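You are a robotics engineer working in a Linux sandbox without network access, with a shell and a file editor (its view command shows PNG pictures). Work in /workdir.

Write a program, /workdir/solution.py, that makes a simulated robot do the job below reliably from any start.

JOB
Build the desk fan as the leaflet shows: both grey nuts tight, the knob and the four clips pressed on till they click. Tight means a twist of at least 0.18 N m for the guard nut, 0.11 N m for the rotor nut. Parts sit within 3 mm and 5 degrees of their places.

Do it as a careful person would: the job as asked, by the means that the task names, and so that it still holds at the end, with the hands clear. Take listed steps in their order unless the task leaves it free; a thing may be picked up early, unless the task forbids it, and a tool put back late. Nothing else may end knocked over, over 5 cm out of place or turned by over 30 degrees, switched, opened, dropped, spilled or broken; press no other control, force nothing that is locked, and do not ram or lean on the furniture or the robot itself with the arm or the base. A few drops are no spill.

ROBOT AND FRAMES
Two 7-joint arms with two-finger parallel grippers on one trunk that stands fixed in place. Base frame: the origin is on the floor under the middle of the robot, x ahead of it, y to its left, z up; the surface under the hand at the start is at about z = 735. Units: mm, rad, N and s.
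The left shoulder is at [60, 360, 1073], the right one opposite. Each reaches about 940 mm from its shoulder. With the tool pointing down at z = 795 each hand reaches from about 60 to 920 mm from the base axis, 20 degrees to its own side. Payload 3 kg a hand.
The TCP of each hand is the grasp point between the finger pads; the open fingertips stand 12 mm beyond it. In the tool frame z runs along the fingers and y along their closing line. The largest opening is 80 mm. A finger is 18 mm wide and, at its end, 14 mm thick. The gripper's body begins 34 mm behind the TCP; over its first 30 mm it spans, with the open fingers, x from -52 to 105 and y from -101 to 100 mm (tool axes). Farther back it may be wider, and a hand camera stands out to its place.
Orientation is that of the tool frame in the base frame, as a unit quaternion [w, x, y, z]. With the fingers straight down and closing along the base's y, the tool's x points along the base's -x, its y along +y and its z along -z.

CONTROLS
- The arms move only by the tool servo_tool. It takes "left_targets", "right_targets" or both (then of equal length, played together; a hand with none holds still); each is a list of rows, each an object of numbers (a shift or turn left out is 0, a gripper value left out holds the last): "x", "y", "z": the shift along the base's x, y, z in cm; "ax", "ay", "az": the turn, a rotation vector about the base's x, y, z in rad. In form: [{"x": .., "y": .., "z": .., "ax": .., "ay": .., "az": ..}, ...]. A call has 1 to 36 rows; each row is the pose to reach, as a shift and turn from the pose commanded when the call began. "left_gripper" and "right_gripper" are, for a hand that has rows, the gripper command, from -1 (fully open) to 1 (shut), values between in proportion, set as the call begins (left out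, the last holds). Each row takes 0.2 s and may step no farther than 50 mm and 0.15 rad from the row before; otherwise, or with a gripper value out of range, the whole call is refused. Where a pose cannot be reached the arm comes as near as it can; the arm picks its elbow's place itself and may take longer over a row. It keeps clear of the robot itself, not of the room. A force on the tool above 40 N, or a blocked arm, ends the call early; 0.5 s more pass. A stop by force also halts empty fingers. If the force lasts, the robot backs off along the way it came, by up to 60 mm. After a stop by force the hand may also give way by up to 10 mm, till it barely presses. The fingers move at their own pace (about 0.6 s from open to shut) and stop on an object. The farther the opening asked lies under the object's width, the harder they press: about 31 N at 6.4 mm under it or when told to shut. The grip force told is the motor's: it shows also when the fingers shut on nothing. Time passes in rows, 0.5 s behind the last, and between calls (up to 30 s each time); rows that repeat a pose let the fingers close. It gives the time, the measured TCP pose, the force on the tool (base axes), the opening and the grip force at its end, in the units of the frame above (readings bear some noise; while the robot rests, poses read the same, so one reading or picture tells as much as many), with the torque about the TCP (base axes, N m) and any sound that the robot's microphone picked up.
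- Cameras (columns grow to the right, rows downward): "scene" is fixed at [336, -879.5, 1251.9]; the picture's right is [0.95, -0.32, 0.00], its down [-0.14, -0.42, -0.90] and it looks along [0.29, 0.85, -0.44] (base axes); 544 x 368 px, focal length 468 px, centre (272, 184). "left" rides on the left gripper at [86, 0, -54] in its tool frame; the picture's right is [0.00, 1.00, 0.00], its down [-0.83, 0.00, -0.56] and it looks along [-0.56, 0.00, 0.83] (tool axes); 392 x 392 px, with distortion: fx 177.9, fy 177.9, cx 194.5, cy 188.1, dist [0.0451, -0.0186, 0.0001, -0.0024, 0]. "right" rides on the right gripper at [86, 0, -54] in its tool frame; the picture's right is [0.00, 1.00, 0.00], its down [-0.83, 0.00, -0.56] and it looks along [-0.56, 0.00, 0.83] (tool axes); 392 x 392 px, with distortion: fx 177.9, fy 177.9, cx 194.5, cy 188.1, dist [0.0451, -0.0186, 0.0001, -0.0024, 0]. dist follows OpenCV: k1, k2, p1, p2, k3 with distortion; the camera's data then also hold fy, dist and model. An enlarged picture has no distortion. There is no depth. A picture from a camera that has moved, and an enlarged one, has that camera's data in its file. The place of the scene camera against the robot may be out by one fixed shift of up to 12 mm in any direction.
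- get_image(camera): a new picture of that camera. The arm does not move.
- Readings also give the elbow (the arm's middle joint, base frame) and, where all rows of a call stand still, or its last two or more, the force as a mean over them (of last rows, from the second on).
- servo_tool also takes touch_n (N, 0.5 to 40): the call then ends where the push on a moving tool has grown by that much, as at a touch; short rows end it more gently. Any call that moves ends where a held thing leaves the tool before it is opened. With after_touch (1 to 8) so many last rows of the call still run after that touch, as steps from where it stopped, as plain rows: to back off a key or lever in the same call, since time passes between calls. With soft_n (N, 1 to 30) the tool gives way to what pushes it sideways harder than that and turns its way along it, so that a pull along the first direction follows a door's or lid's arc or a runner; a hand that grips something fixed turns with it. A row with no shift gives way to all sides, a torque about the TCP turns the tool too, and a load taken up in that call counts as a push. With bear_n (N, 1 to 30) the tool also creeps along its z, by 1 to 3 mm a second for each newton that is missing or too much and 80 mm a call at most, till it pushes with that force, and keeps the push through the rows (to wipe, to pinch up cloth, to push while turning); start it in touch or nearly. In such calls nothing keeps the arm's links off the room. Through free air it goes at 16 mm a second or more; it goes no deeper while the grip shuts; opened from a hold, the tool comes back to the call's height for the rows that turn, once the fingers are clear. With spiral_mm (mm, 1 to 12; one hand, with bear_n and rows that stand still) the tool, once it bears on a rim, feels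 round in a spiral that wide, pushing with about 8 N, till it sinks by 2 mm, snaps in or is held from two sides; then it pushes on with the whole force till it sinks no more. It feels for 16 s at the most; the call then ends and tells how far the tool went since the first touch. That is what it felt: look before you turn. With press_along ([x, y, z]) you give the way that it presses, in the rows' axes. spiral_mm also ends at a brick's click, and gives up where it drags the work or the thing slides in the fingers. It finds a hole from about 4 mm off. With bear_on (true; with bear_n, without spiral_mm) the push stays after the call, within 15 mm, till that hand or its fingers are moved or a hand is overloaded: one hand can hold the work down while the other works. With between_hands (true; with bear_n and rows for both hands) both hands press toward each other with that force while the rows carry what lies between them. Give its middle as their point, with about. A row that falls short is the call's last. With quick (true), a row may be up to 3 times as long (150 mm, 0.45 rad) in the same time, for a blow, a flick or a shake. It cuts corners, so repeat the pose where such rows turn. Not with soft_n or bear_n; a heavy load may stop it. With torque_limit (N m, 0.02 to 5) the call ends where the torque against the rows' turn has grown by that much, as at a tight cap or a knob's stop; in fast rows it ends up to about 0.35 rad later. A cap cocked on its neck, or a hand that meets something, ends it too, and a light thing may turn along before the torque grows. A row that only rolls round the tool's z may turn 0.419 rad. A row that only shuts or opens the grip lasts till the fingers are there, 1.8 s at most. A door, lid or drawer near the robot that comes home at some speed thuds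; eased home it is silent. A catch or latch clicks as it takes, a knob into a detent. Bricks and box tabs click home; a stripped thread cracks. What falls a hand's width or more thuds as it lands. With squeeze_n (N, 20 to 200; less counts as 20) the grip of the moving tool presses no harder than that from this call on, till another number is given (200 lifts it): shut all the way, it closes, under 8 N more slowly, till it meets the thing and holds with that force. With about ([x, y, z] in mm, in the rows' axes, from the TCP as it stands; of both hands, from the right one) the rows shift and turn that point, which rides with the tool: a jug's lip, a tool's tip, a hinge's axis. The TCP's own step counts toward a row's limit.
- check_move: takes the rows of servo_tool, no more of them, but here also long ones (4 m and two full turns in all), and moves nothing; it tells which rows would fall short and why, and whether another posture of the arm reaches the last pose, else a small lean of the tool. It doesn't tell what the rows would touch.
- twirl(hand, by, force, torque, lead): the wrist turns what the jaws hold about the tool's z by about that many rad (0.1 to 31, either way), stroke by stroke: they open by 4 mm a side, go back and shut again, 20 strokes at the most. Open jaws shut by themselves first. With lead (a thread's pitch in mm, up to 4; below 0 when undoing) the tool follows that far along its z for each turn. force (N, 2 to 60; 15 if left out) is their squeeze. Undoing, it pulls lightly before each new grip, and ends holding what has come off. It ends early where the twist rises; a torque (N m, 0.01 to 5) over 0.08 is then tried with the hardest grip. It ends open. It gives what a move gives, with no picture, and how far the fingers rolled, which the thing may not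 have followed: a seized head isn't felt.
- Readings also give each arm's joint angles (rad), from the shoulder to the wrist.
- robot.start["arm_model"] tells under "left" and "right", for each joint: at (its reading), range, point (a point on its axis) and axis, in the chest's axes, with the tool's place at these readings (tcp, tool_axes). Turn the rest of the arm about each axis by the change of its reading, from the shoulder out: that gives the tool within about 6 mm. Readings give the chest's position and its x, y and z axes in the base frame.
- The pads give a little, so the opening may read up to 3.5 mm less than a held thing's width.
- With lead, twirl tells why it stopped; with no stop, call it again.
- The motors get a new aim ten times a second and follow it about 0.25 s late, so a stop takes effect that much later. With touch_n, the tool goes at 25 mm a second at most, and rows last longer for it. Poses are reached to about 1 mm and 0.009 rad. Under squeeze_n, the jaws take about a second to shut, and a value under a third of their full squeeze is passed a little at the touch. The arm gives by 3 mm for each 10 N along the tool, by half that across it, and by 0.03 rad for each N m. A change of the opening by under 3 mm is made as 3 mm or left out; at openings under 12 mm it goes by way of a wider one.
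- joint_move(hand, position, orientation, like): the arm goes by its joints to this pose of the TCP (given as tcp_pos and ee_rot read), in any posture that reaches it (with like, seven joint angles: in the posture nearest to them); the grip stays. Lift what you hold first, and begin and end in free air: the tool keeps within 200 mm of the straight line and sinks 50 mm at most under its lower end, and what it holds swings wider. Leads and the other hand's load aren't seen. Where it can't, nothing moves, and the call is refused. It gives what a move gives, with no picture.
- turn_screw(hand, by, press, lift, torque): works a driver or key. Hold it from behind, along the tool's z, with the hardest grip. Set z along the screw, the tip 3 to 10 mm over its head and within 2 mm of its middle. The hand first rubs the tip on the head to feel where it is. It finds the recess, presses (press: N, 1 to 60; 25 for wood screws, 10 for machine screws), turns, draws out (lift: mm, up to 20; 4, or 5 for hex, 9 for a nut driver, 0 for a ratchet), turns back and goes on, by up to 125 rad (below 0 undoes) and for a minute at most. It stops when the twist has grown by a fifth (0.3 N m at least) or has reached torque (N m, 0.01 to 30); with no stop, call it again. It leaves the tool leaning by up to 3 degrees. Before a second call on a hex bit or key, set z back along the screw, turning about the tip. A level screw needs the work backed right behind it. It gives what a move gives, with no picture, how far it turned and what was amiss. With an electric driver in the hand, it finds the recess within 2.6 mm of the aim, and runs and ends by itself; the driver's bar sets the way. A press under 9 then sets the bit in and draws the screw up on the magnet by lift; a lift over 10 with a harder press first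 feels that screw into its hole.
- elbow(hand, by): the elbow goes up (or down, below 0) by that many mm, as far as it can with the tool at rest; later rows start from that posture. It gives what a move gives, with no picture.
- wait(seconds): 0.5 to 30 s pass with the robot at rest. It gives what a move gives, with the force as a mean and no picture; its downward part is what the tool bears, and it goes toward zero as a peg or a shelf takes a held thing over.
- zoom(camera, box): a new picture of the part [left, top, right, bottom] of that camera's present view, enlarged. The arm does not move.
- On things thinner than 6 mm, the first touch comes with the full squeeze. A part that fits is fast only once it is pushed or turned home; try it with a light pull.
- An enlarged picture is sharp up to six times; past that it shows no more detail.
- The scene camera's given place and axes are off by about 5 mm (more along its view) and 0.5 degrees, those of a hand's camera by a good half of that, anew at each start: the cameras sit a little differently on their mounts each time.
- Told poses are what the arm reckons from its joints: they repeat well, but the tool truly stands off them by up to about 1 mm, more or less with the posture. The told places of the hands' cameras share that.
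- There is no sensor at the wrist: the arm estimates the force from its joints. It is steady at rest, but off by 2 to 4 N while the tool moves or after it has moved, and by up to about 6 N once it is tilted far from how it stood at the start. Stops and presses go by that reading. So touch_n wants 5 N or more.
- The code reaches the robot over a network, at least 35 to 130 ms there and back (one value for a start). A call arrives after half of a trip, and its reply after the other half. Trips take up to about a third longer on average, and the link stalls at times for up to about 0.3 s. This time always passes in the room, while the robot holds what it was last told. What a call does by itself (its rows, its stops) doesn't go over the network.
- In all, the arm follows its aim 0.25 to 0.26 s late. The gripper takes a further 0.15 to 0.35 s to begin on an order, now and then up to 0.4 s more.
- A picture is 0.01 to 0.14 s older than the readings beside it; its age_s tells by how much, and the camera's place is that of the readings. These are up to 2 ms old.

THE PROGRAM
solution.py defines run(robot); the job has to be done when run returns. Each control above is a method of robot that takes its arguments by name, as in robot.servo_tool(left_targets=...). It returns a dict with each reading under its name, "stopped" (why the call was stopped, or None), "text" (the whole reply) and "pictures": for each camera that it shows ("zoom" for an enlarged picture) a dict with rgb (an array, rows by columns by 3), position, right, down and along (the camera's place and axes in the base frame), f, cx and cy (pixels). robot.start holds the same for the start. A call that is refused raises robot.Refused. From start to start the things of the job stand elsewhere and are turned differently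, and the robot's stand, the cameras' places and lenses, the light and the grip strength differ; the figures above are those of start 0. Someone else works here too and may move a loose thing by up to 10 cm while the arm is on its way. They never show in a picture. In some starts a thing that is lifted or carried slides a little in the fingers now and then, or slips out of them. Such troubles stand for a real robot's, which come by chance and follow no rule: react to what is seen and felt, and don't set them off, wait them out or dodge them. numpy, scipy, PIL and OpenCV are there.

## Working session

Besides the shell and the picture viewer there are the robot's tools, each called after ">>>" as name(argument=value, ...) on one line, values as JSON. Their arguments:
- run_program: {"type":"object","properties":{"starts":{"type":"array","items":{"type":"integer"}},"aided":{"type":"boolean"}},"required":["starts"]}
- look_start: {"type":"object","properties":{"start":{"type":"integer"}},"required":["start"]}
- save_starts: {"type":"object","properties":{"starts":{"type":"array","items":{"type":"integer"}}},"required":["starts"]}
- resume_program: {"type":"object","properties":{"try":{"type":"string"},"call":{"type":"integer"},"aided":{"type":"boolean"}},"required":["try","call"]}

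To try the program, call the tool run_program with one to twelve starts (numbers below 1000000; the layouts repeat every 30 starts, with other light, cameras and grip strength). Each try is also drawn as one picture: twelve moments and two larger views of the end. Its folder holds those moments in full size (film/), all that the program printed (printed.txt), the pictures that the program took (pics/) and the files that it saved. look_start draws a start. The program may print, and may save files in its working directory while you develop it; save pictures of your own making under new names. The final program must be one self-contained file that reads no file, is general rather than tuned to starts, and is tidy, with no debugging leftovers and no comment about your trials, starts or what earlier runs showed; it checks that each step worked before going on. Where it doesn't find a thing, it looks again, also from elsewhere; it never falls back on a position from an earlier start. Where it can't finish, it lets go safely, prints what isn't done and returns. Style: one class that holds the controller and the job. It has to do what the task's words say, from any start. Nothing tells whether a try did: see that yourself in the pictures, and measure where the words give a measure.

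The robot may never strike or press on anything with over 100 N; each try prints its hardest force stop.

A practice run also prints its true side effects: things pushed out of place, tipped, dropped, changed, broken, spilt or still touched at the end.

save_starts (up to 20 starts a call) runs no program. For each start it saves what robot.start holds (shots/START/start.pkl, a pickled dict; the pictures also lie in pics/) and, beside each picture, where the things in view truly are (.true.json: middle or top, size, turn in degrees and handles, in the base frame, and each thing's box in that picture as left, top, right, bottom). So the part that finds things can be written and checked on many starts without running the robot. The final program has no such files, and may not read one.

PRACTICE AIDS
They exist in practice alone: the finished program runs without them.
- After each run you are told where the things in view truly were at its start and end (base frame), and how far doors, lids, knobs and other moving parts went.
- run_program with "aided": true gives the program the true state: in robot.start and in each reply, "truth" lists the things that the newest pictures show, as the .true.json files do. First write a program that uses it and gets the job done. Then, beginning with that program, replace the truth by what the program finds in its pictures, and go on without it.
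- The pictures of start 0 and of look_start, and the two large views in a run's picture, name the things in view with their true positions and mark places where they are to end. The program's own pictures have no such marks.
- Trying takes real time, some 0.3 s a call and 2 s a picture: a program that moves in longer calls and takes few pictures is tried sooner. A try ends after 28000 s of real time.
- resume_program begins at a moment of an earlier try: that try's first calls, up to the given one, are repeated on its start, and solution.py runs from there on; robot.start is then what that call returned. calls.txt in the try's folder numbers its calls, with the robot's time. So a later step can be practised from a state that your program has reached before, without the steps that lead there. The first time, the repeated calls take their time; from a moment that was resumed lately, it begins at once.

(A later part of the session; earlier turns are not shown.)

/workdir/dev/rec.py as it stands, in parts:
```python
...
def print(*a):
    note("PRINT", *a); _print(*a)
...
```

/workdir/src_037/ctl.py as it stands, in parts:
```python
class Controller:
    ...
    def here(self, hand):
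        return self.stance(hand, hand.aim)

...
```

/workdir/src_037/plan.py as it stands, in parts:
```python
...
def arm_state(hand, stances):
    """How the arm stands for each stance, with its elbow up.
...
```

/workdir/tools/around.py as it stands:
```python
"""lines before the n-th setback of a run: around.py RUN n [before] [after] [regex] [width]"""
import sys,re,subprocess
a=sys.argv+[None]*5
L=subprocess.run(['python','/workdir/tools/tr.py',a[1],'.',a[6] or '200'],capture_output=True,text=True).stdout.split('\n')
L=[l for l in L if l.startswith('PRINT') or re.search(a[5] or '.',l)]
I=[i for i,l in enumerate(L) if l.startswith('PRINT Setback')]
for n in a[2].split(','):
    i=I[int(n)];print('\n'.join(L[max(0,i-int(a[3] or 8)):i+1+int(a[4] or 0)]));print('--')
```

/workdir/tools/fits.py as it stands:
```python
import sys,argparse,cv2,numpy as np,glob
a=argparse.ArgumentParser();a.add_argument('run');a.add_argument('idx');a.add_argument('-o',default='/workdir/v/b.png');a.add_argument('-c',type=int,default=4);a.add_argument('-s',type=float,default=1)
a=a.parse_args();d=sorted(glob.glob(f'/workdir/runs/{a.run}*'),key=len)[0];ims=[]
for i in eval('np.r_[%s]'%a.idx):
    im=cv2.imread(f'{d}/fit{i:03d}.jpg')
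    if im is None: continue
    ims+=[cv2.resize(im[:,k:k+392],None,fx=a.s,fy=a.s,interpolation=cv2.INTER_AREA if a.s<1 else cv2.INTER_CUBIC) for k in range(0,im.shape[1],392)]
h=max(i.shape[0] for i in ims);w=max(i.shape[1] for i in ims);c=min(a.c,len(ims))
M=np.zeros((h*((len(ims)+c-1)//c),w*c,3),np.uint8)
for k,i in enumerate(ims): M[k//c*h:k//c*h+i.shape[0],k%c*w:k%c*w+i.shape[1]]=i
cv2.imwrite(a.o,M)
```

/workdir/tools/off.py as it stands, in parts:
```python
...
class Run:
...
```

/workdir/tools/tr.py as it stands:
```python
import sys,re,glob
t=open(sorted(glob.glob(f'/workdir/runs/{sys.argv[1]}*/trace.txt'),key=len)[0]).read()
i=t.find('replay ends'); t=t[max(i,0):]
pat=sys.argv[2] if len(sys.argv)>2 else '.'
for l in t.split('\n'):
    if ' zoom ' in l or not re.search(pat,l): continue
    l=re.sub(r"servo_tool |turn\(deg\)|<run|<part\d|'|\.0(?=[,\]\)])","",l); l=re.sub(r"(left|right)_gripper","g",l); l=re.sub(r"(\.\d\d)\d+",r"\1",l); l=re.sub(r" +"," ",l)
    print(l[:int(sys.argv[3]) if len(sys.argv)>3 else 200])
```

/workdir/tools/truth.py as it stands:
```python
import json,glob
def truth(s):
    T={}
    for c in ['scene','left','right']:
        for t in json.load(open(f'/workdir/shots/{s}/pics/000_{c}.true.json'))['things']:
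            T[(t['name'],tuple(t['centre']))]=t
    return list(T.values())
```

```bash
cd /workdir && python tools/around.py 037_start6 1 5 2 . 220; python tools/around.py 037_start6 2 10 14 "HELD|TRUE dom|fit[0-9]|set_down|PRINT|LOWERED|put_on" 150;  python tools/around.py 037_start13 0 14 3 . 170; python tools/around.py 037_start17 0 4 12 "grip|SURVEY|set_down|TRUE|LOWERED" 170
```

```text
c321 t=600.1 r n=5 {g: -0.05} roll<regrip_nut<tighten | [420.4, 0.3, 922.9] F [-0.4, -0.4, -1.1] M [-0.02, -0.04, -0.09] w 41.9 0.1 | 
c322 t=601.3 r n=3 {touch_n: 12} regrip_nut<tighten<fit | [420.5, 0.2, 923] F [-0.5, -0.2, -1] M [-0.03, -0.08, -0.09] w 41.9 0.0 | 
c323 t=603.2 r n=5 {g: 1.0} tighten<fit<<module> | [420.8, 0.4, 923] F [1.4, 1.1, -0.5] M [0.01, 0.03, -0.19] w 25.4 28.6 | 
c324 t=604.6 r n=4 {bear_n: 9} roll<tighten<fit | [419.6, -0.5, 922.7] F [-5.8, -5, 10.3] M [0.2, 0.14, 0.09] w 24.5 29.1 | 
c325 t=606.2 r n=4 {bear_n: 9} roll<tighten<fit | [420.1, -2.7, 920.7] F [0.9, -2.2, -0.3] M [-0.02, 0.04, 0] w 0.0 22.2 | STOP stopped in row 4 (right hand): the held thing left the tool; the commanded pose is now the m
PRINT Setback at 606 s: the part slipped out of the fingers.
c326 t=607.8 r n=4 {g: 0.6} let_go<<module><_run_code | [420, -2.7, 921.2] F [0.5, -1.8, -1.5] M [-0.07, 0.02, 0.01] w 15.8 0.1 | 
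c327 t=609.2 r n=4 lift<let_go<<module> | [419.9, -1.4, 961.4] F [0.3, 0.8, -0.5] M [-0.07, 0.07, -0.17] w 16.1 0.1 | 
--
 HELD dome [ 0.41 0.08 49.57] model [ 0.3 0. 49.1] tilt 0.2
c446 t=775.2 r n=7 bring_near<put_on<fit | [469.4, -185.6, 959.3] F [0.5, -0.1, -1.6] M [-0.05, 0.1, -0.12] w 44.3 27.6 | 
c447 t=777.8 r n=10 travel<put_on<fit | [417.7, 12.1, 992.6] F [0.4, 0.2, -1.2] M [-0.03, -0.13, -0.09] w 44.3 28.3 | 
 TRUE domed guard [418 12 967] yaw 70 tilt 0 rel [ 0.26 -0.17 25.6 ]
 fit102 see_held<see_held dome at [417.95 11.54 943.06] moved [-0.09 -0.22 0.14] [-0.18 0.28 -0.2 ] support 0.46
 HELD dome [ 0.56 0.27 49.43] model [ 0.41 0.08 49.57] tilt 0.3
c453 t=780.1 r n=6 {touch_n: 8} put_on<fit<<module> | [418.1, 12.7, 973.5] F [0.1, 0.1, -0.4] M [0.04, -0.01, 0.03] w 44.3 28.1 | 
 TRUE domed guard [418 13 947] yaw 69 tilt 1 rel [-0.07 0.05 26.5 ]
 fit103 see_held<see_held dome at [418.36 12.71 923.66] moved [0.19 0.05 0.02] [ 0.16 -0.27 0. ] support 0.43
 HELD dome [ 0.6 0.08 49.41] model [ 0.56 0.27 49.43] tilt 0.3
PRINT Setback at 780 s: the dome sits badly in the fingers.
c460 t=786.1 r n=16 travel<set_down<let_go | [464.6, -222.4, 801.4] F [0.4, 1.1, 1] M [-0.15, 0.1, -0.09] w 44.3 28.3 | 
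c461 t=788.3 r n=8 {touch_n: 7} set_down<let_go<<module> | [465.3, -222.2, 784.4] F [-0.4, 0.9, 2.3] M [0, -0.08, -0.02] w 44.3 28.1 | 
c462 t=790.1 r n=4 {g: -0.67} release<set_down<let_go | [465.3, -222, 783.2] F [0.5, 1.1, 0.7] M [-0.2, 0.12, -0.05] w 67.3 0.0 | 
c463 t=791.2 r n=3 lift<release<set_down | [465.1, -222, 832.7] F [0.6, 0.9, -1.6] M [-0.09, 0.1, -0.21] w 67.3 0.1 | 
 TRUE domed guard [ 466 -222 758] yaw 75 tilt 0
 fit104 measure<find at [ 465.41 -222.53 734.84] moved [ 0.41 -0.03 -0.16] [-0. 0. 0.79] support 0.92
 fit105 measure<find at [ 465.26 -222.6 734.92] moved [-0.15 -0.06 -0.08] [ 0. -0. 0.] support 0.74
 fit106 measure<find at [ 465.37 -222.53 734.79] moved [-0.03 -0. -0.21] [-0. 0. -0.] support 0.82
c496 t=829.6 r n=10 {touch_n: 12} grip<take<put_on | [465.3, -222.4, 785.3] F [-0.1, 1.2, 0.9] M [-0.12, 0.04, -0.03] w 67.0 0.1 | 
c497 t=832.0 r n=6 {g: 1.0} grip<take<put_on | [465.2, -222.4, 785.3] F [-0.3, 0.5, 1.6] M [-0.3, -0.18, -0.04] w 45.0 29.0 | 
 TRUE domed guard [ 465 -222 783] yaw 75 tilt 0 rel [ 0.22 0.08 27.3 ]
 fit107 see_held<see_held dome at [ 465.43 -222.45 759.53] moved [ 0.2 -0.03 -0.23] [-0.19 -0.39 0.08] support 0.64
 HELD dome [-0.23 -0.13 50.53] model [-0.07 0. 50.3 ] tilt 0.4
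c504 t=835.7 r n=7 bring_near<put_on<fit | [465.2, -222.2, 935.6] F [0.4, 0.1, -1.6] M [-0.11, 0.07, -0.12] w 45.0 28.6 | 
--
c315 t=488.8 r n=9 {touch_n: 7} lower_onto<lower_onto<put_on | [392.9, 24.3, 932.8] F [-1.9, 3.1, 2.8] M [-0.44, -0.09, -0.16] w 26.7 30.9 | STOP stopped in row 4 (right 
 LOWERED rotor nut False [ 0.01 0.28 182.4 ]
c316 t=490.0 r n=3 lift<put_on<fit | [392.5, 24.2, 938.3] F [-1.8, 2.3, 1.3] M [-0.2, -0.13, -0.37] w 26.7 30.6 | 
 fit101 see_held<see_held rotor nut at [393.05 24.41 923.14] moved [-1.19 0.05 -0. ] [0.32 0.1 0. ] support 0.94
 HELD rotor nut [-3.93 0.02 14.91] model [-2.79 0. 15.26] tilt 0.3
c318 t=491.1 r n=2 {touch_n: 8} lower_onto<lower_onto<put_on | [389.2, 25.1, 935.6] F [-2.5, 2.1, 2.5] M [-0.13, -0.21, -0.07] w 26.7 30.8 | 
c319 t=492.1 r n=2 lower_onto<lower_onto<put_on | [388.9, 24.7, 934.6] F [-3, 2.4, 2.4] M [-0.13, -0.21, -0.06] w 26.7 30.9 | 
c320 t=493.7 r n=8 {touch_n: 7} lower_onto<lower_onto<put_on | [388.1, 25.7, 930.7] F [-5, 1.3, 3.3] M [-0.15, -0.42, 0.06] w 26.7 30.9 | STOP stopped in row 5 (right han
 LOWERED rotor nut True [ -0.79 0.41 180.3 ]
c321 t=495.5 r n=4 {g: -0.12} release<put_on<fit | [389.1, 25, 930.8] F [-5, 1.5, 3.3] M [-0.26, -0.37, -0.04] w 44.7 0.1 | 
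c322 t=496.6 r n=3 lift<release<put_on | [389.4, 25.6, 980.9] F [-2.6, 1.2, 1.2] M [-0.31, -0.16, -0.23] w 44.7 0.1 | 
 TRUE rotor nut [388 26 923] yaw -17 tilt 0
 fit102 height_on_fan<height_on_fan rotor nut at [393.71 25.4 912.53] moved [-0.04 0.41 0.03] [-0. 0. 0.] support 0.43
 HEIGHT rotor nut None
PRINT Setback at 497 s: the rotor nut isnt on the fan.
c324 t=498.6 r n=4 {g: -0.51} let_go<<module><_run_code | [389.3, 25.7, 980.9] F [-2.7, 1.2, 1.4] M [-0.3, -0.16, -0.23] w 60.6 0.0 | 
c325 t=500.0 r n=4 lift<let_go<<module> | [389.1, 25.4, 1020.6] F [-3.4, 1.8, 2.9] M [-0.25, -0.33, -0.27] w 60.6 0.0 | 
c326 t=504.8 r n=21 travel<park<travel | [380.6, -509.5, 1038.2] F [-1.2, 3, 2.7] M [-0.34, -0.05, -0.15] w 60.6 0.1 | 
--
c410 t=736.2 l n=10 {touch_n: 12} grip<take<put_on | [471.1, 46.1, 752] F [0, -1.7, 1.1] M [0.15, -0.13, 0.15] w 33.1 0.0 | 
c411 t=738.2 l n=6 {g: 1.0} grip<take<put_on | [471.1, 46.1, 752] F [0.1, -1.7, 1] M [0.15, -0.12, 0.14] w 14.8 33.4 | 
c413 t=739.5 l n=3 lift<grip<take | [471.2, 47.1, 777.3] F [1.3, -1.3, -0.5] M [0.08, 0.17, -0.07] w 14.8 34.4 | 
 TRUE guard clip [470 46 769] yaw -57 tilt 0 rel [1.02 0.55 8.38]
PRINT Setback at 740 s: no room to put the clip down.
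c416 t=744.0 l n=11 travel<set_down<let_go | [620.7, 201, 770.1] F [-1.5, -0.1, -0.3] M [-0.11, -0.25, 0.01] w 14.8 33.5 | 
c417 t=746.2 l n=8 {touch_n: 7} set_down<let_go<<module> | [620.6, 201.1, 751.9] F [-1.4, -1.1, 1.6] M [0.07, -0.03, 0.24] w 14.8 33.6 | 
c418 t=748.0 l n=4 {g: 0.17} release<set_down<let_go | [620, 201.8, 749.9] F [0.1, 0, 1.4] M [-0.05, -0.08, 0.12] w 33.1 0.0 | 
c419 t=749.2 l n=3 lift<release<set_down | [620.1, 201.5, 800.6] F [-0.4, 0.2, 0.3] M [-0.03, -0.03, -0.01] w 33.1 0.1 | 
 TRUE guard clip [618 201 744] yaw -1 tilt 0
 TRUE guard clip [380 25 908] yaw 68 tilt 0
SURVEY [(stand, 350, -69), (clip, 795, 30), (clip, 617, 202)]
c440 t=783.7 l n=18 {g: 0.17} travel<find<grip | [677, 190.5, 811.1] F [0.5, 0.1, 1] M [-0.07, 0.04, 0.09] w 32.8 0.0 | 
c442 t=785.7 l n=6 travel<find<grip | [617.7, 201.4, 790.7] F [0.5, -1.6, 0.8] M [0.27, -0.03, -0.04] w 32.8 0.0 | 
c444 t=788.6 l n=10 {touch_n: 12} grip<take<put_on | [618.2, 201.1, 751.7] F [0, -1, -0.2] M [0.02, -0.05, 0.06] w 32.8 0.0 | 
c445 t=791.5 l n=6 {g: 1.0} grip<take<put_on | [617.5, 201.7, 752] F [0.5, -1.5, 0] M [0.15, 0.07, 0.01] w 14.8 34.0 | 
c447 t=792.8 l n=3 lift<grip<take | [617.1, 201.9, 776.3] F [0.7, -1, 1] M [0.12, 0.01, -0.09] w 14.8 33.9 | 
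--
```

```bash
cd /workdir && python tools/tr.py 037_start17 "STEP fit clip|SURVEY|LOWERED clip|PRINT|release<put_on" 150 | tail -16; python tools/tr.py 037_start13 "." 170 | awk '/STEP fit rotor t/{f=1} f' | grep -E "measure_fan|TRUE (fan|bowl)|LOWERED|STEP|HEIGHT" | head -34; for s in 2 3 5 6 8 11 13 15 17 19; do echo -n "$s: "; grep -E "see_held.* (dome|bowl) at" runs/037_start$s/trace.txt | sed -E 's/.* (dome|bowl) at.*support (.*)/\1 \2/' | awk '{if($1!=p)printf "%s ",$1; p=$1; printf "%s ",$2}'; echo; done
```

```text
c371 t=667.0 r n=3 lift<release<put_on | [379.1, 26.5, 966.3] F [0.5, 0.9, -0.4] M [-0.16, -0.1, 0.12] w 33.1 0.1 | 
==== STEP fit clip 1 t 683.5
 LOWERED clip True [ 0.1 -0.35 165.6 ]
c397 t=715.4 l n=4 {g: 0.17} release<put_on<fit | [256.2, -40.2, 917.5] F [-0.7, -0.1, 0.3] M [0.07, 0.02, 0.14] w 33.1 0.0 | 
c398 t=716.6 l n=3 lift<release<put_on | [255.9, -40.3, 966.8] F [0.4, 0.2, 1.7] M [-0.05, -0.02, -0.09] w 33.1 0.2 | 
==== STEP fit clip 2 t 726.6
PRINT Setback at 740 s: no room to put the clip down.
SURVEY [(stand, 350, -69), (clip, 795, 30), (clip, 617, 202)]
 LOWERED clip True [ -0.08 -0.46 165.5 ]
c457 t=810.6 l n=4 {g: 0.17} release<put_on<fit | [322, -163.8, 917.4] F [0.2, -0.9, 0.8] M [0, -0.06, 0.17] w 33.1 0.2 | 
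c458 t=811.8 l n=3 lift<release<put_on | [321.7, -163.3, 964.3] F [0.5, -1.9, -0.2] M [0.2, -0.04, -0.07] w 33.1 0.0 | 
==== STEP fit clip 3 t 827.0
 LOWERED clip True [ 0.42 -0.31 165.19]
c486 t=866.3 l n=4 {g: 0.17} release<put_on<fit | [448.5, -98.8, 917.4] F [0.2, -0.8, 0.7] M [0.18, 0.03, 0.26] w 33.1 0.0 | 
c487 t=867.5 l n=3 lift<release<put_on | [448.5, -98.9, 967.3] F [-0.1, -1.5, 0.4] M [0.09, -0.05, -0.1] w 33.1 0.0 | 
PRINT The fan is built.
==== STEP fit rotor t 368.3
 TRUE fan rotor [815 241 771] yaw -171 tilt 0 rel [-0.39 -3.78 16.11]
c235 t=395.1 l n=13 travel<measure_fan<measure_post | [328.8, -31, 980] F [-0.8, 0.2, 1.3] M [0.03, 0.02, -0.07] w 38.9 30.5 | 
 TRUE fan rotor [326 -28 964] yaw -176 tilt 0 rel [-0.1 -4.09 16. ]
 fit073 measure_fan<measure_post at [394.25 24.72 735. ] moved [-0.04 0.52 -0. ] [-0. 0. 0.] support 0.91
 fit074 measure_fan<measure_post at [394.25 24.62 735. ] moved [-0. -0.11 0. ] [0. 0. 0.] support 0.84
 TRUE fan rotor [392 27 945] yaw -176 tilt 0 rel [-0.1 -4.06 15.59]
 LOWERED rotor True [ -0.06 -0. 150.2 ]
 TRUE fan rotor [391 27 896] yaw -176 tilt 0
 HEIGHT rotor 0.20
==== STEP fit rotor nut t 406.7
c258 t=435.1 r n=12 travel<measure_fan<measure_post | [308.9, 29.8, 980.8] F [-0.3, 1.8, 3] M [-0.24, -0.07, -0.03] w 26.7 31.2 | 
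 fit088 measure_fan<measure_post at [393.83 24.97 735. ] moved [-0.42 0.35 0. ] [ 0. 0. -0.] support 0.76
 fit089 measure_fan<measure_post at [393.75 24.98 735. ] moved [-0.08 0.01 0. ] [-0. -0. 0.] support 0.96
 LOWERED rotor nut False [ -0.09 0.46 181.6 ]
 TRUE fan rotor [390 29 896] yaw -176 tilt 0 rel [-13.91 -3.68 38.91]
 LOWERED rotor nut False [ 0.31 -2.56 181.11]
 TRUE fan stand [403 7 826] yaw 40 tilt 0
 TRUE bowl guard [388 26 885] yaw -50 tilt 0 rel [-18.43 -0.71 49.79]
 TRUE fan rotor [384 28 896] yaw -174 tilt 0 rel [-19.14 -2.5 38.07]
 LOWERED rotor nut False [ 0.31 0.38 182.7 ]
 LOWERED rotor nut False [ 0.4 0.06 182.5 ]
 LOWERED rotor nut False [ 0.16 0.51 182.6 ]
 LOWERED rotor nut False [ -0.16 0.54 182.6 ]
 LOWERED rotor nut False [ 0.19 0.64 182.5 ]
 LOWERED rotor nut False [ 0.34 0.36 182.3 ]
 LOWERED rotor nut False [ 0.63 0.28 182.3 ]
 LOWERED rotor nut False [ 0.29 -0.33 182.3 ]
 LOWERED rotor nut False [ 0.01 0.28 182.4 ]
 LOWERED rotor nut True [ -0.79 0.41 180.3 ]
 HEIGHT rotor nut None
 HEIGHT rotor nut 7.02
 TRUE fan stand [400 5 826] yaw 29 tilt 0
 TRUE bowl guard [389 26 885] yaw -61 tilt 0
2: bowl 0.84 0.83 0.81 0.76 dome 0.66 0.64 0.62 
3: bowl 0.84 0.86 0.85 0.75 0.80 0.73 dome 0.71 0.63 0.63 
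5: bowl 0.84 0.87 0.79 0.73 dome 0.69 0.64 0.63 
6: bowl 0.82 0.83 0.79 0.69 dome 0.46 0.46 0.43 0.64 0.63 0.64 
8: bowl 0.86 0.83 0.78 0.67 dome 0.60 0.55 0.55 
11: bowl 0.87 0.86 0.81 0.74 dome 0.62 0.56 0.49 0.56 0.51 
13: bowl 0.85 0.84 0.80 0.74 0.79 0.75 0.81 0.73 dome 0.71 0.67 0.64 
15: bowl 0.83 0.89 0.82 0.70 dome 0.67 0.67 0.61 
17: bowl 0.85 0.84 0.82 0.63 0.84 0.74 dome 0.67 0.66 0.62 
19: bowl 0.85 0.76 0.69 0.67 dome 0.72 0.59 0.59 0.62 
```

```bash
cd /workdir && python tools/tr.py 037_start13 "." 200 | awk '/STEP fit rotor nut/{f=1} f' | grep -v "^ fit.*measure<" | sed -n '9,36p' | sed -E 's/lower_onto<lower_onto<put_on/LO/'; python tools/tr.py 037_start17 "." 200 | awk '/STEP fit clip 3/{f=1} f' | grep -E "measure_post|HEIGHT|press|LOWERED" | cut -c1-170; python tools/fits.py 037_start6 101,102,107 -c 1 -s .55
```

```text
 HELD rotor nut [-1.91 -0.12 15.53] model [-2.79 0. 15.26] tilt 0.8
c255 t=427.1 r n=3 lift<grip<take | [882.9, -378.3, 775.6] F [-3.2, 0.9, 2.6] M [-0.06, -0.16, -0.21] w 26.7 30.9 | 
 TRUE rotor nut [ 885 -379 769] yaw -18 tilt 0 rel [0.06 0.67 6.93]
 fit087 see_held<see_held rotor nut at [ 885.56 -378.43 760.5 ] moved [ 0.99 -0.21 -0. ] [ 0.24 -0.84 0. ] support 0.93
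 HELD rotor nut [-1.85 0.21 15.55] model [-2.79 0. 15.26] tilt 0.9
c257 t=432.1 r n=21 bring_near<put_on<fit | [549.9, -105.1, 934.7] F [-1.6, 1.8, 1.4] M [-0.16, -0.12, -0.24] w 26.7 31.0 | 
c258 t=435.1 r n=12 travel<measure_fan<measure_post | [308.9, 29.8, 980.8] F [-0.3, 1.8, 3] M [-0.24, -0.07, -0.03] w 26.7 31.2 | 
 TRUE rotor nut [309 30 974] yaw -22 tilt 17 rel [ 0.07 -0.19 6.8 ]
 fit088 measure_fan<measure_post at [393.83 24.97 735. ] moved [-0.42 0.35 0. ] [ 0. 0. -0.] support 0.76
 fit089 measure_fan<measure_post at [393.75 24.98 735. ] moved [-0.08 0.01 0. ] [-0. -0. 0.] support 0.96
c261 t=437.3 r n=7 travel<put_on<fit | [391.8, 25.1, 949.9] F [-3.2, 2, 4.2] M [-0.25, -0.28, -0.1] w 26.7 31.0 | 
 TRUE rotor nut [394 25 943] yaw -21 tilt 0 rel [ 0.04 -0.04 7.24]
 fit090 see_held<see_held rotor nut at [394.56 25.3 934.6 ] moved [ 0.83 -0.05 -0.01] [-0.13 -0.46 0. ] support 0.92
 HELD rotor nut [-2. 0.01 15.51] model [-2.79 0. 15.26] tilt 0.5
c263 t=438.8 r n=4 {touch_n: 8} LO | [391.9, 24.6, 935.2] F [-1.3, 1.3, 5] M [-0.08, 0.03, -0.05] w 26.7 30.8 | 
c264 t=439.8 r n=2 LO | [392.3, 25.7, 935.3] F [-1, 0.4, 4.2] M [-0.13, 0.01, -0.03] w 26.7 30.6 | 
c265 t=441.2 r n=9 {touch_n: 7} LO | [391.8, 25.6, 932] F [-0.6, 2.6, 3] M [-0.1, -0.23, -0.17] w 26.7 31.5 | STOP stopped in row 4 (right hand): touch | 
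 LOWERED rotor nut False [ -0.09 0.46 181.6 ]
c266 t=442.4 r n=3 lift<put_on<fit | [391.5, 25.4, 937.3] F [-1, 1.8, 2.1] M [-0.24, -0.1, -0.28] w 26.7 31.3 | 
 TRUE fan rotor [390 29 896] yaw -176 tilt 0 rel [-13.91 -3.68 38.91]
 TRUE rotor nut [393 25 930] yaw -19 tilt 0 rel [-0.71 0.27 7.42]
 fit091 see_held<see_held rotor nut at [394.51 25.95 921.93] moved [ 0.94 0.25 -0. ] [ 0.51 -1.27 -0. ] support 0.86
 HELD rotor nut [-1.91 -0.31 15.53] model [-2.79 0. 15.26] tilt 1.4
c268 t=443.5 r n=2 {touch_n: 8} LO | [390.8, 25.7, 935.9] F [-2, 1.7, 4.1] M [-0.24, -0.07, -0.19] w 26.7 30.7 | 
c269 t=444.5 r n=2 LO | [391.1, 24.2, 934.9] F [-1.6, 2.2, 4] M [-0.27, -0.03, -0.17] w 26.7 31.1 | 
c270 t=445.9 r n=8 {touch_n: 7} LO | [391.2, 22.7, 931.5] F [-1.7, -2, 0.8] M [-0.21, 0.05, -0.09] w 26.7 31.0 | STOP stopped in row 4 (right hand): touch | 
 LOWERED rotor nut False [ 0.31 -2.56 181.11]
c271 t=447.1 r n=3 lift<put_on<fit | [391, 25, 938] F [-2, 2.7, 1.5] M [-0.33, -0.11, -0.15] w 26.7 30.7 | 
c478 t=854.4 l n=21 travel<measure_post<put_on | [392.2, -65.2, 976.6] F [1.1, -1.5, 0.6] M [0.24, 0.16, -0.04] w 14.8 33.7 | 
c479 t=856.4 l n=7 travel<measure_post<put_on | [362.7, -72.5, 985.1] F [-0.7, -0.2, 0.4] M [0.17, -0.01, 0.08] w 14.8 33.5 | 
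 fit135 measure_post<put_on clip at [446.29 -97.88 899. ] moved [ 0.03 -0.08 0. ] [ 0. -0. -0.] support 0.88
 fit136 measure_post<put_on clip at [446.11 -97.92 899. ] moved [ 0.07 -0.05 0. ] [ 0. 0. -0.] support 1.00
 LOWERED clip True [ 0.42 -0.31 165.19]
 HEIGHT clip 1.64
c489 t=870.6 l n=9 {g: 1.0} travel<press<fit | [445.7, -97.8, 953] F [-0.3, -0.3, 1.1] M [0.16, -0.09, 0.09] w 0.0 26.6 | 
c490 t=873.2 l n=12 {touch_n: 7} press<fit<<module> | [446.2, -98.1, 930.7] F [-0.2, -0.6, 2.3] M [0.08, -0.06, 0.12] w 0.0 26.1 | STOP stopped in row 10 (left hand): tou
c491 t=875.0 l n=6 {bear_n: 20, press_along: [0, 0, -1]} press<fit<<module> | [447.2, -99.7, 929.1] F [-0.6, -0.4, 20] M [0.1, 0.17, 0.18] w 0.0 26.7 | heard: snap
c492 t=876.0 l n=2 lift<press<fit | [445.6, -98.2, 958.8] F [-0.2, -1.2, 0.3] M [0.1, 0.01, -0.1] w 0.0 26.6 | 
 HEIGHT clip 0.55
```

View /workdir/v/b.png

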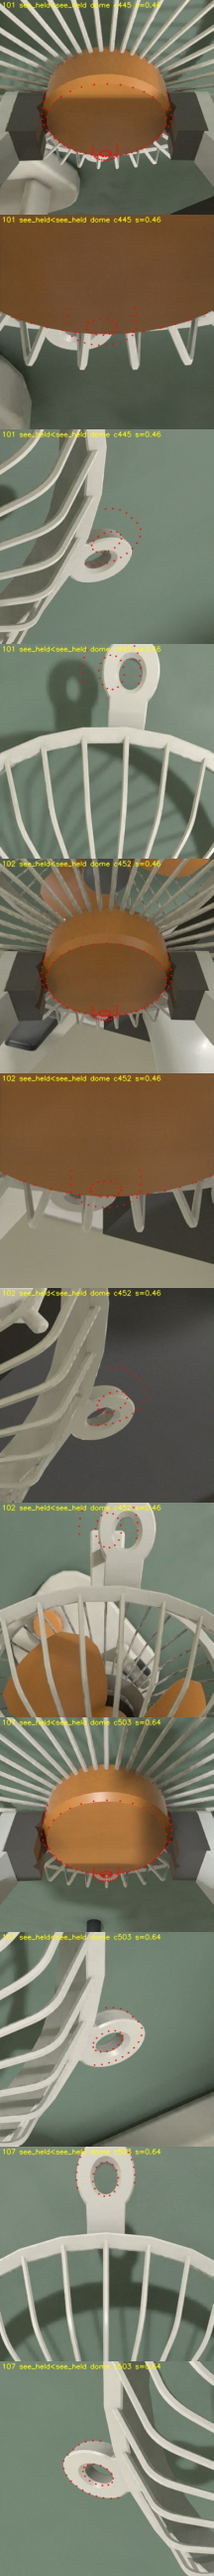

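```bash
cd /workdir && cat > dev/j0.py <<'EOF'
exec(open('/workdir/tools/off.py').read())
r=Run(sys.argv[1]);b=r.b
if len(sys.argv)>4: print([j['range'] for j in r.start['arm_model']['right']['joints']] if 'joints' in r.start['arm_model']['right'] else r.start['arm_model']['right'])
for i in range(int(sys.argv[2]),int(sys.argv[3])+1):
    n,k,x=r.L[i]
    if n=='zoom': continue
    h=r.hand[k.get('hand') or ('left' if 'left_targets' in k else 'right')];b.now.update(x);st=b.here(h);a=arm_state(h,st[None])
    rows=k.get(h.name+'_targets',[{}])
    print(i,h.name[0],st,np.array(x[h.name+'_joint angles']),'el',np.array(x[h.name+'_elbow']).astype(int),'pitch %.2f'%a.pitch[0],'d',np.array([rows[-1].get(q,0)*10 for q in 'xyz']),'F',np.array(x[h.name+'_force']),(x['stopped'] or '')[:18])
EOF
python dev/j0.py 037_start13 257 285 r
```

```text
{'at': [0.11345, -0.23405, 0.12235, 2.43648, 0.03491, 0.93811, 0.21188], 'range': [[-2.86234, 2.86234], [-1.72788, 1.72788], [-2.86234, 2.86234], [0.10472, 3.03687], [-2.86234, 2.86234], [-0.57596, 3.12414], [-3.64774, 2.07694]], 'point': [[60.0, -360.0, 0.0], [60.0, -360.0, 0.0], [-12.8, -368.3, 307.4], [65.2, -349.3, 326.4], [414.9, -271.1, 165.7], [414.9, -271.1, 165.7], [500.9, -252.7, 58.7]], 'axis': [[0.0, 0.0, 1.0], [-0.1132, 0.9936, 0.0], [-0.2305, -0.0263, 0.9727], [-0.2303, 0.9727, -0.0283], [0.7882, 0.1694, -0.5916], [-0.2102, 0.9777, -0.0001], [-0.0002, -0.0002, -1.0]], 'slides': [False, False, False, False, False, False, False], 'tcp': [500.9, -252.7, -41.3], 'tool_axes': [[-1.0, 0.0, 0.0002], [0.0, 1.0, -0.0002], [-0.0002, -0.0002, -1.0]]}
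257 r [ 549.9  -105.1   934.7    -0.     -0.3     3.14] [-0.56  0.27  1.03  2.33 -0.79  0.51 -2.06] el [ 203 -367 1366] pitch 0.39 d [-332.86  273.48  159.4 ] F [-1.6  1.8  1.4] 
258 r [308.9   29.8  980.8    0.    -0.     3.08] [-0.99  0.3   1.99  2.46 -0.37  0.84 -1.8 ] el [ 157 -370 1385] pitch 0.80 d [-241.5   134.75   46.3 ] F [-0.3  1.8  3. ] 
261 r [391.8   25.1  949.9   -0.02  -0.3    3.08] [-0.99 -0.03  1.88  2.45 -0.43  0.54 -1.83] el [ 107 -287 1388] pitch 0.55 d [ 83.02  -4.71 -31.4 ] F [-3.2  2.   4.2] 
263 r [391.9   24.6  935.2   -0.01  -0.29   3.09] [-1.03 -0.11  1.92  2.47 -0.29  0.48 -1.93] el [  93 -264 1383] pitch 0.52 d [  0.12  -0.01 -14.5 ] F [-1.3  1.3  5. ] 
264 r [392.3   25.7  935.3   -0.02  -0.29   3.08] [-1.03 -0.12  1.93  2.47 -0.28  0.48 -1.93] el [  91 -263 1383] pitch 0.52 d [ 0.02  0.49 -0.3 ] F [-1.   0.4  4.2] 
265 r [391.8   25.6  932.    -0.02  -0.3    3.08] [-1.03 -0.14  1.93  2.47 -0.28  0.47 -1.93] el [  89 -258 1382] pitch 0.52 d [-0.38 -0.61 -9.  ] F [-0.6  2.6  3. ] stopped in row 4 (
266 r [391.5   25.4  937.3   -0.02  -0.3    3.08] [-1.01 -0.11  1.91  2.46 -0.31  0.49 -1.9 ] el [  93 -265 1384] pitch 0.53 d [0. 0. 6.] F [-1.   1.8  2.1] 
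268 r [390.8   25.7  935.9   -0.01  -0.3    3.08] [-1.01 -0.11  1.91  2.47 -0.3   0.47 -1.92] el [  93 -267 1384] pitch 0.51 d [-0.58 -0.25 -1.9 ] F [-2.   1.7  4.1] 
269 r [391.1   24.2  934.9   -0.02  -0.3    3.09] [-1.01 -0.12  1.91  2.47 -0.31  0.48 -1.92] el [  92 -264 1384] pitch 0.52 d [ 0.12 -0.55 -1.  ] F [-1.6  2.2  4. ] 
270 r [391.2   22.7  931.5   -0.02  -0.3    3.09] [-1.02 -0.13  1.92  2.48 -0.29  0.47 -1.93] el [  90 -260 1383] pitch 0.52 d [-0.18  0.95 -8.6 ] F [-1.7 -2.   0.8] stopped in row 4 (
271 r [391.    25.   938.    -0.01  -0.3    3.08] [-1.   -0.1   1.9   2.47 -0.32  0.49 -1.91] el [  95 -268 1385] pitch 0.52 d [0. 0. 6.] F [-2.   2.7  1.5] 
273 r [393.1   24.9  935.4   -0.02  -0.3    3.08] [-1.02 -0.12  1.91  2.47 -0.29  0.48 -1.93] el [  91 -263 1382] pitch 0.52 d [ 1.92  0.03 -2.6 ] F [-2.2  1.5  4.6] 
274 r [393.    24.9  935.3   -0.02  -0.3    3.08] [-1.02 -0.12  1.91  2.47 -0.29  0.48 -1.92] el [  91 -263 1382] pitch 0.52 d [-0.18  0.13 -0.5 ] F [-2.3  1.4  4.6] 
275 r [393.2   25.4  933.1   -0.02  -0.3    3.08] [-1.03 -0.13  1.93  2.47 -0.27  0.47 -1.95] el [  90 -259 1382] pitch 0.51 d [-0.08  0.13 -9.  ] F [-0.7  1.1  5.3] stopped in row 5 (
276 r [393.2   25.   938.5   -0.02  -0.3    3.08] [-1.   -0.11  1.9   2.47 -0.31  0.49 -1.92] el [  94 -267 1384] pitch 0.52 d [0. 0. 6.] F [-1.1  3.1  3. ] 
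278 r [391.6   24.4  935.8   -0.02  -0.3    3.08] [-1.   -0.11  1.9   2.47 -0.3   0.48 -1.92] el [  93 -266 1384] pitch 0.52 d [-1.34 -0.91 -3.1 ] F [-0.8  3.   3.8] 
279 r [391.8   24.4  934.8   -0.02  -0.3    3.08] [-1.01 -0.12  1.9   2.47 -0.3   0.47 -1.93] el [  91 -264 1384] pitch 0.51 d [ 0.26 -0.31 -0.9 ] F [-1.1  2.2  4.1] 
280 r [392.3   24.2  932.9   -0.02  -0.3    3.08] [-1.02 -0.13  1.92  2.47 -0.27  0.47 -1.94] el [  89 -260 1383] pitch 0.52 d [ 0.06 -0.31 -8.5 ] F [-1.7  1.7  5.2] stopped in row 5 (
281 r [392.1   23.9  938.4   -0.02  -0.3    3.08] [-0.99 -0.1   1.89  2.47 -0.31  0.49 -1.91] el [  93 -268 1385] pitch 0.53 d [0. 0. 6.] F [-1.9  1.1  2.1] 
283 r [391.7   25.8  935.8   -0.02  -0.3    3.08] [-1.   -0.12  1.91  2.46 -0.28  0.49 -1.93] el [  91 -262 1382] pitch 0.53 d [-0.12  2.19 -3.  ] F [-0.8  0.8  3.9] 
284 r [392.    26.2  934.9   -0.01  -0.3    3.09] [-1.01 -0.13  1.91  2.47 -0.28  0.47 -1.94] el [  90 -262 1383] pitch 0.51 d [ 0.28  0.29 -0.9 ] F [-0.8  1.9  3.5] 
285 r [392.1   26.5  933.    -0.01  -0.3    3.09] [-1.02 -0.14  1.92  2.47 -0.26  0.46 -1.95] el [  89 -258 1382] pitch 0.50 d [-0.02 -0.11 -8.6 ] F [-1.7  1.7  2.9] stopped in row 4 (
```

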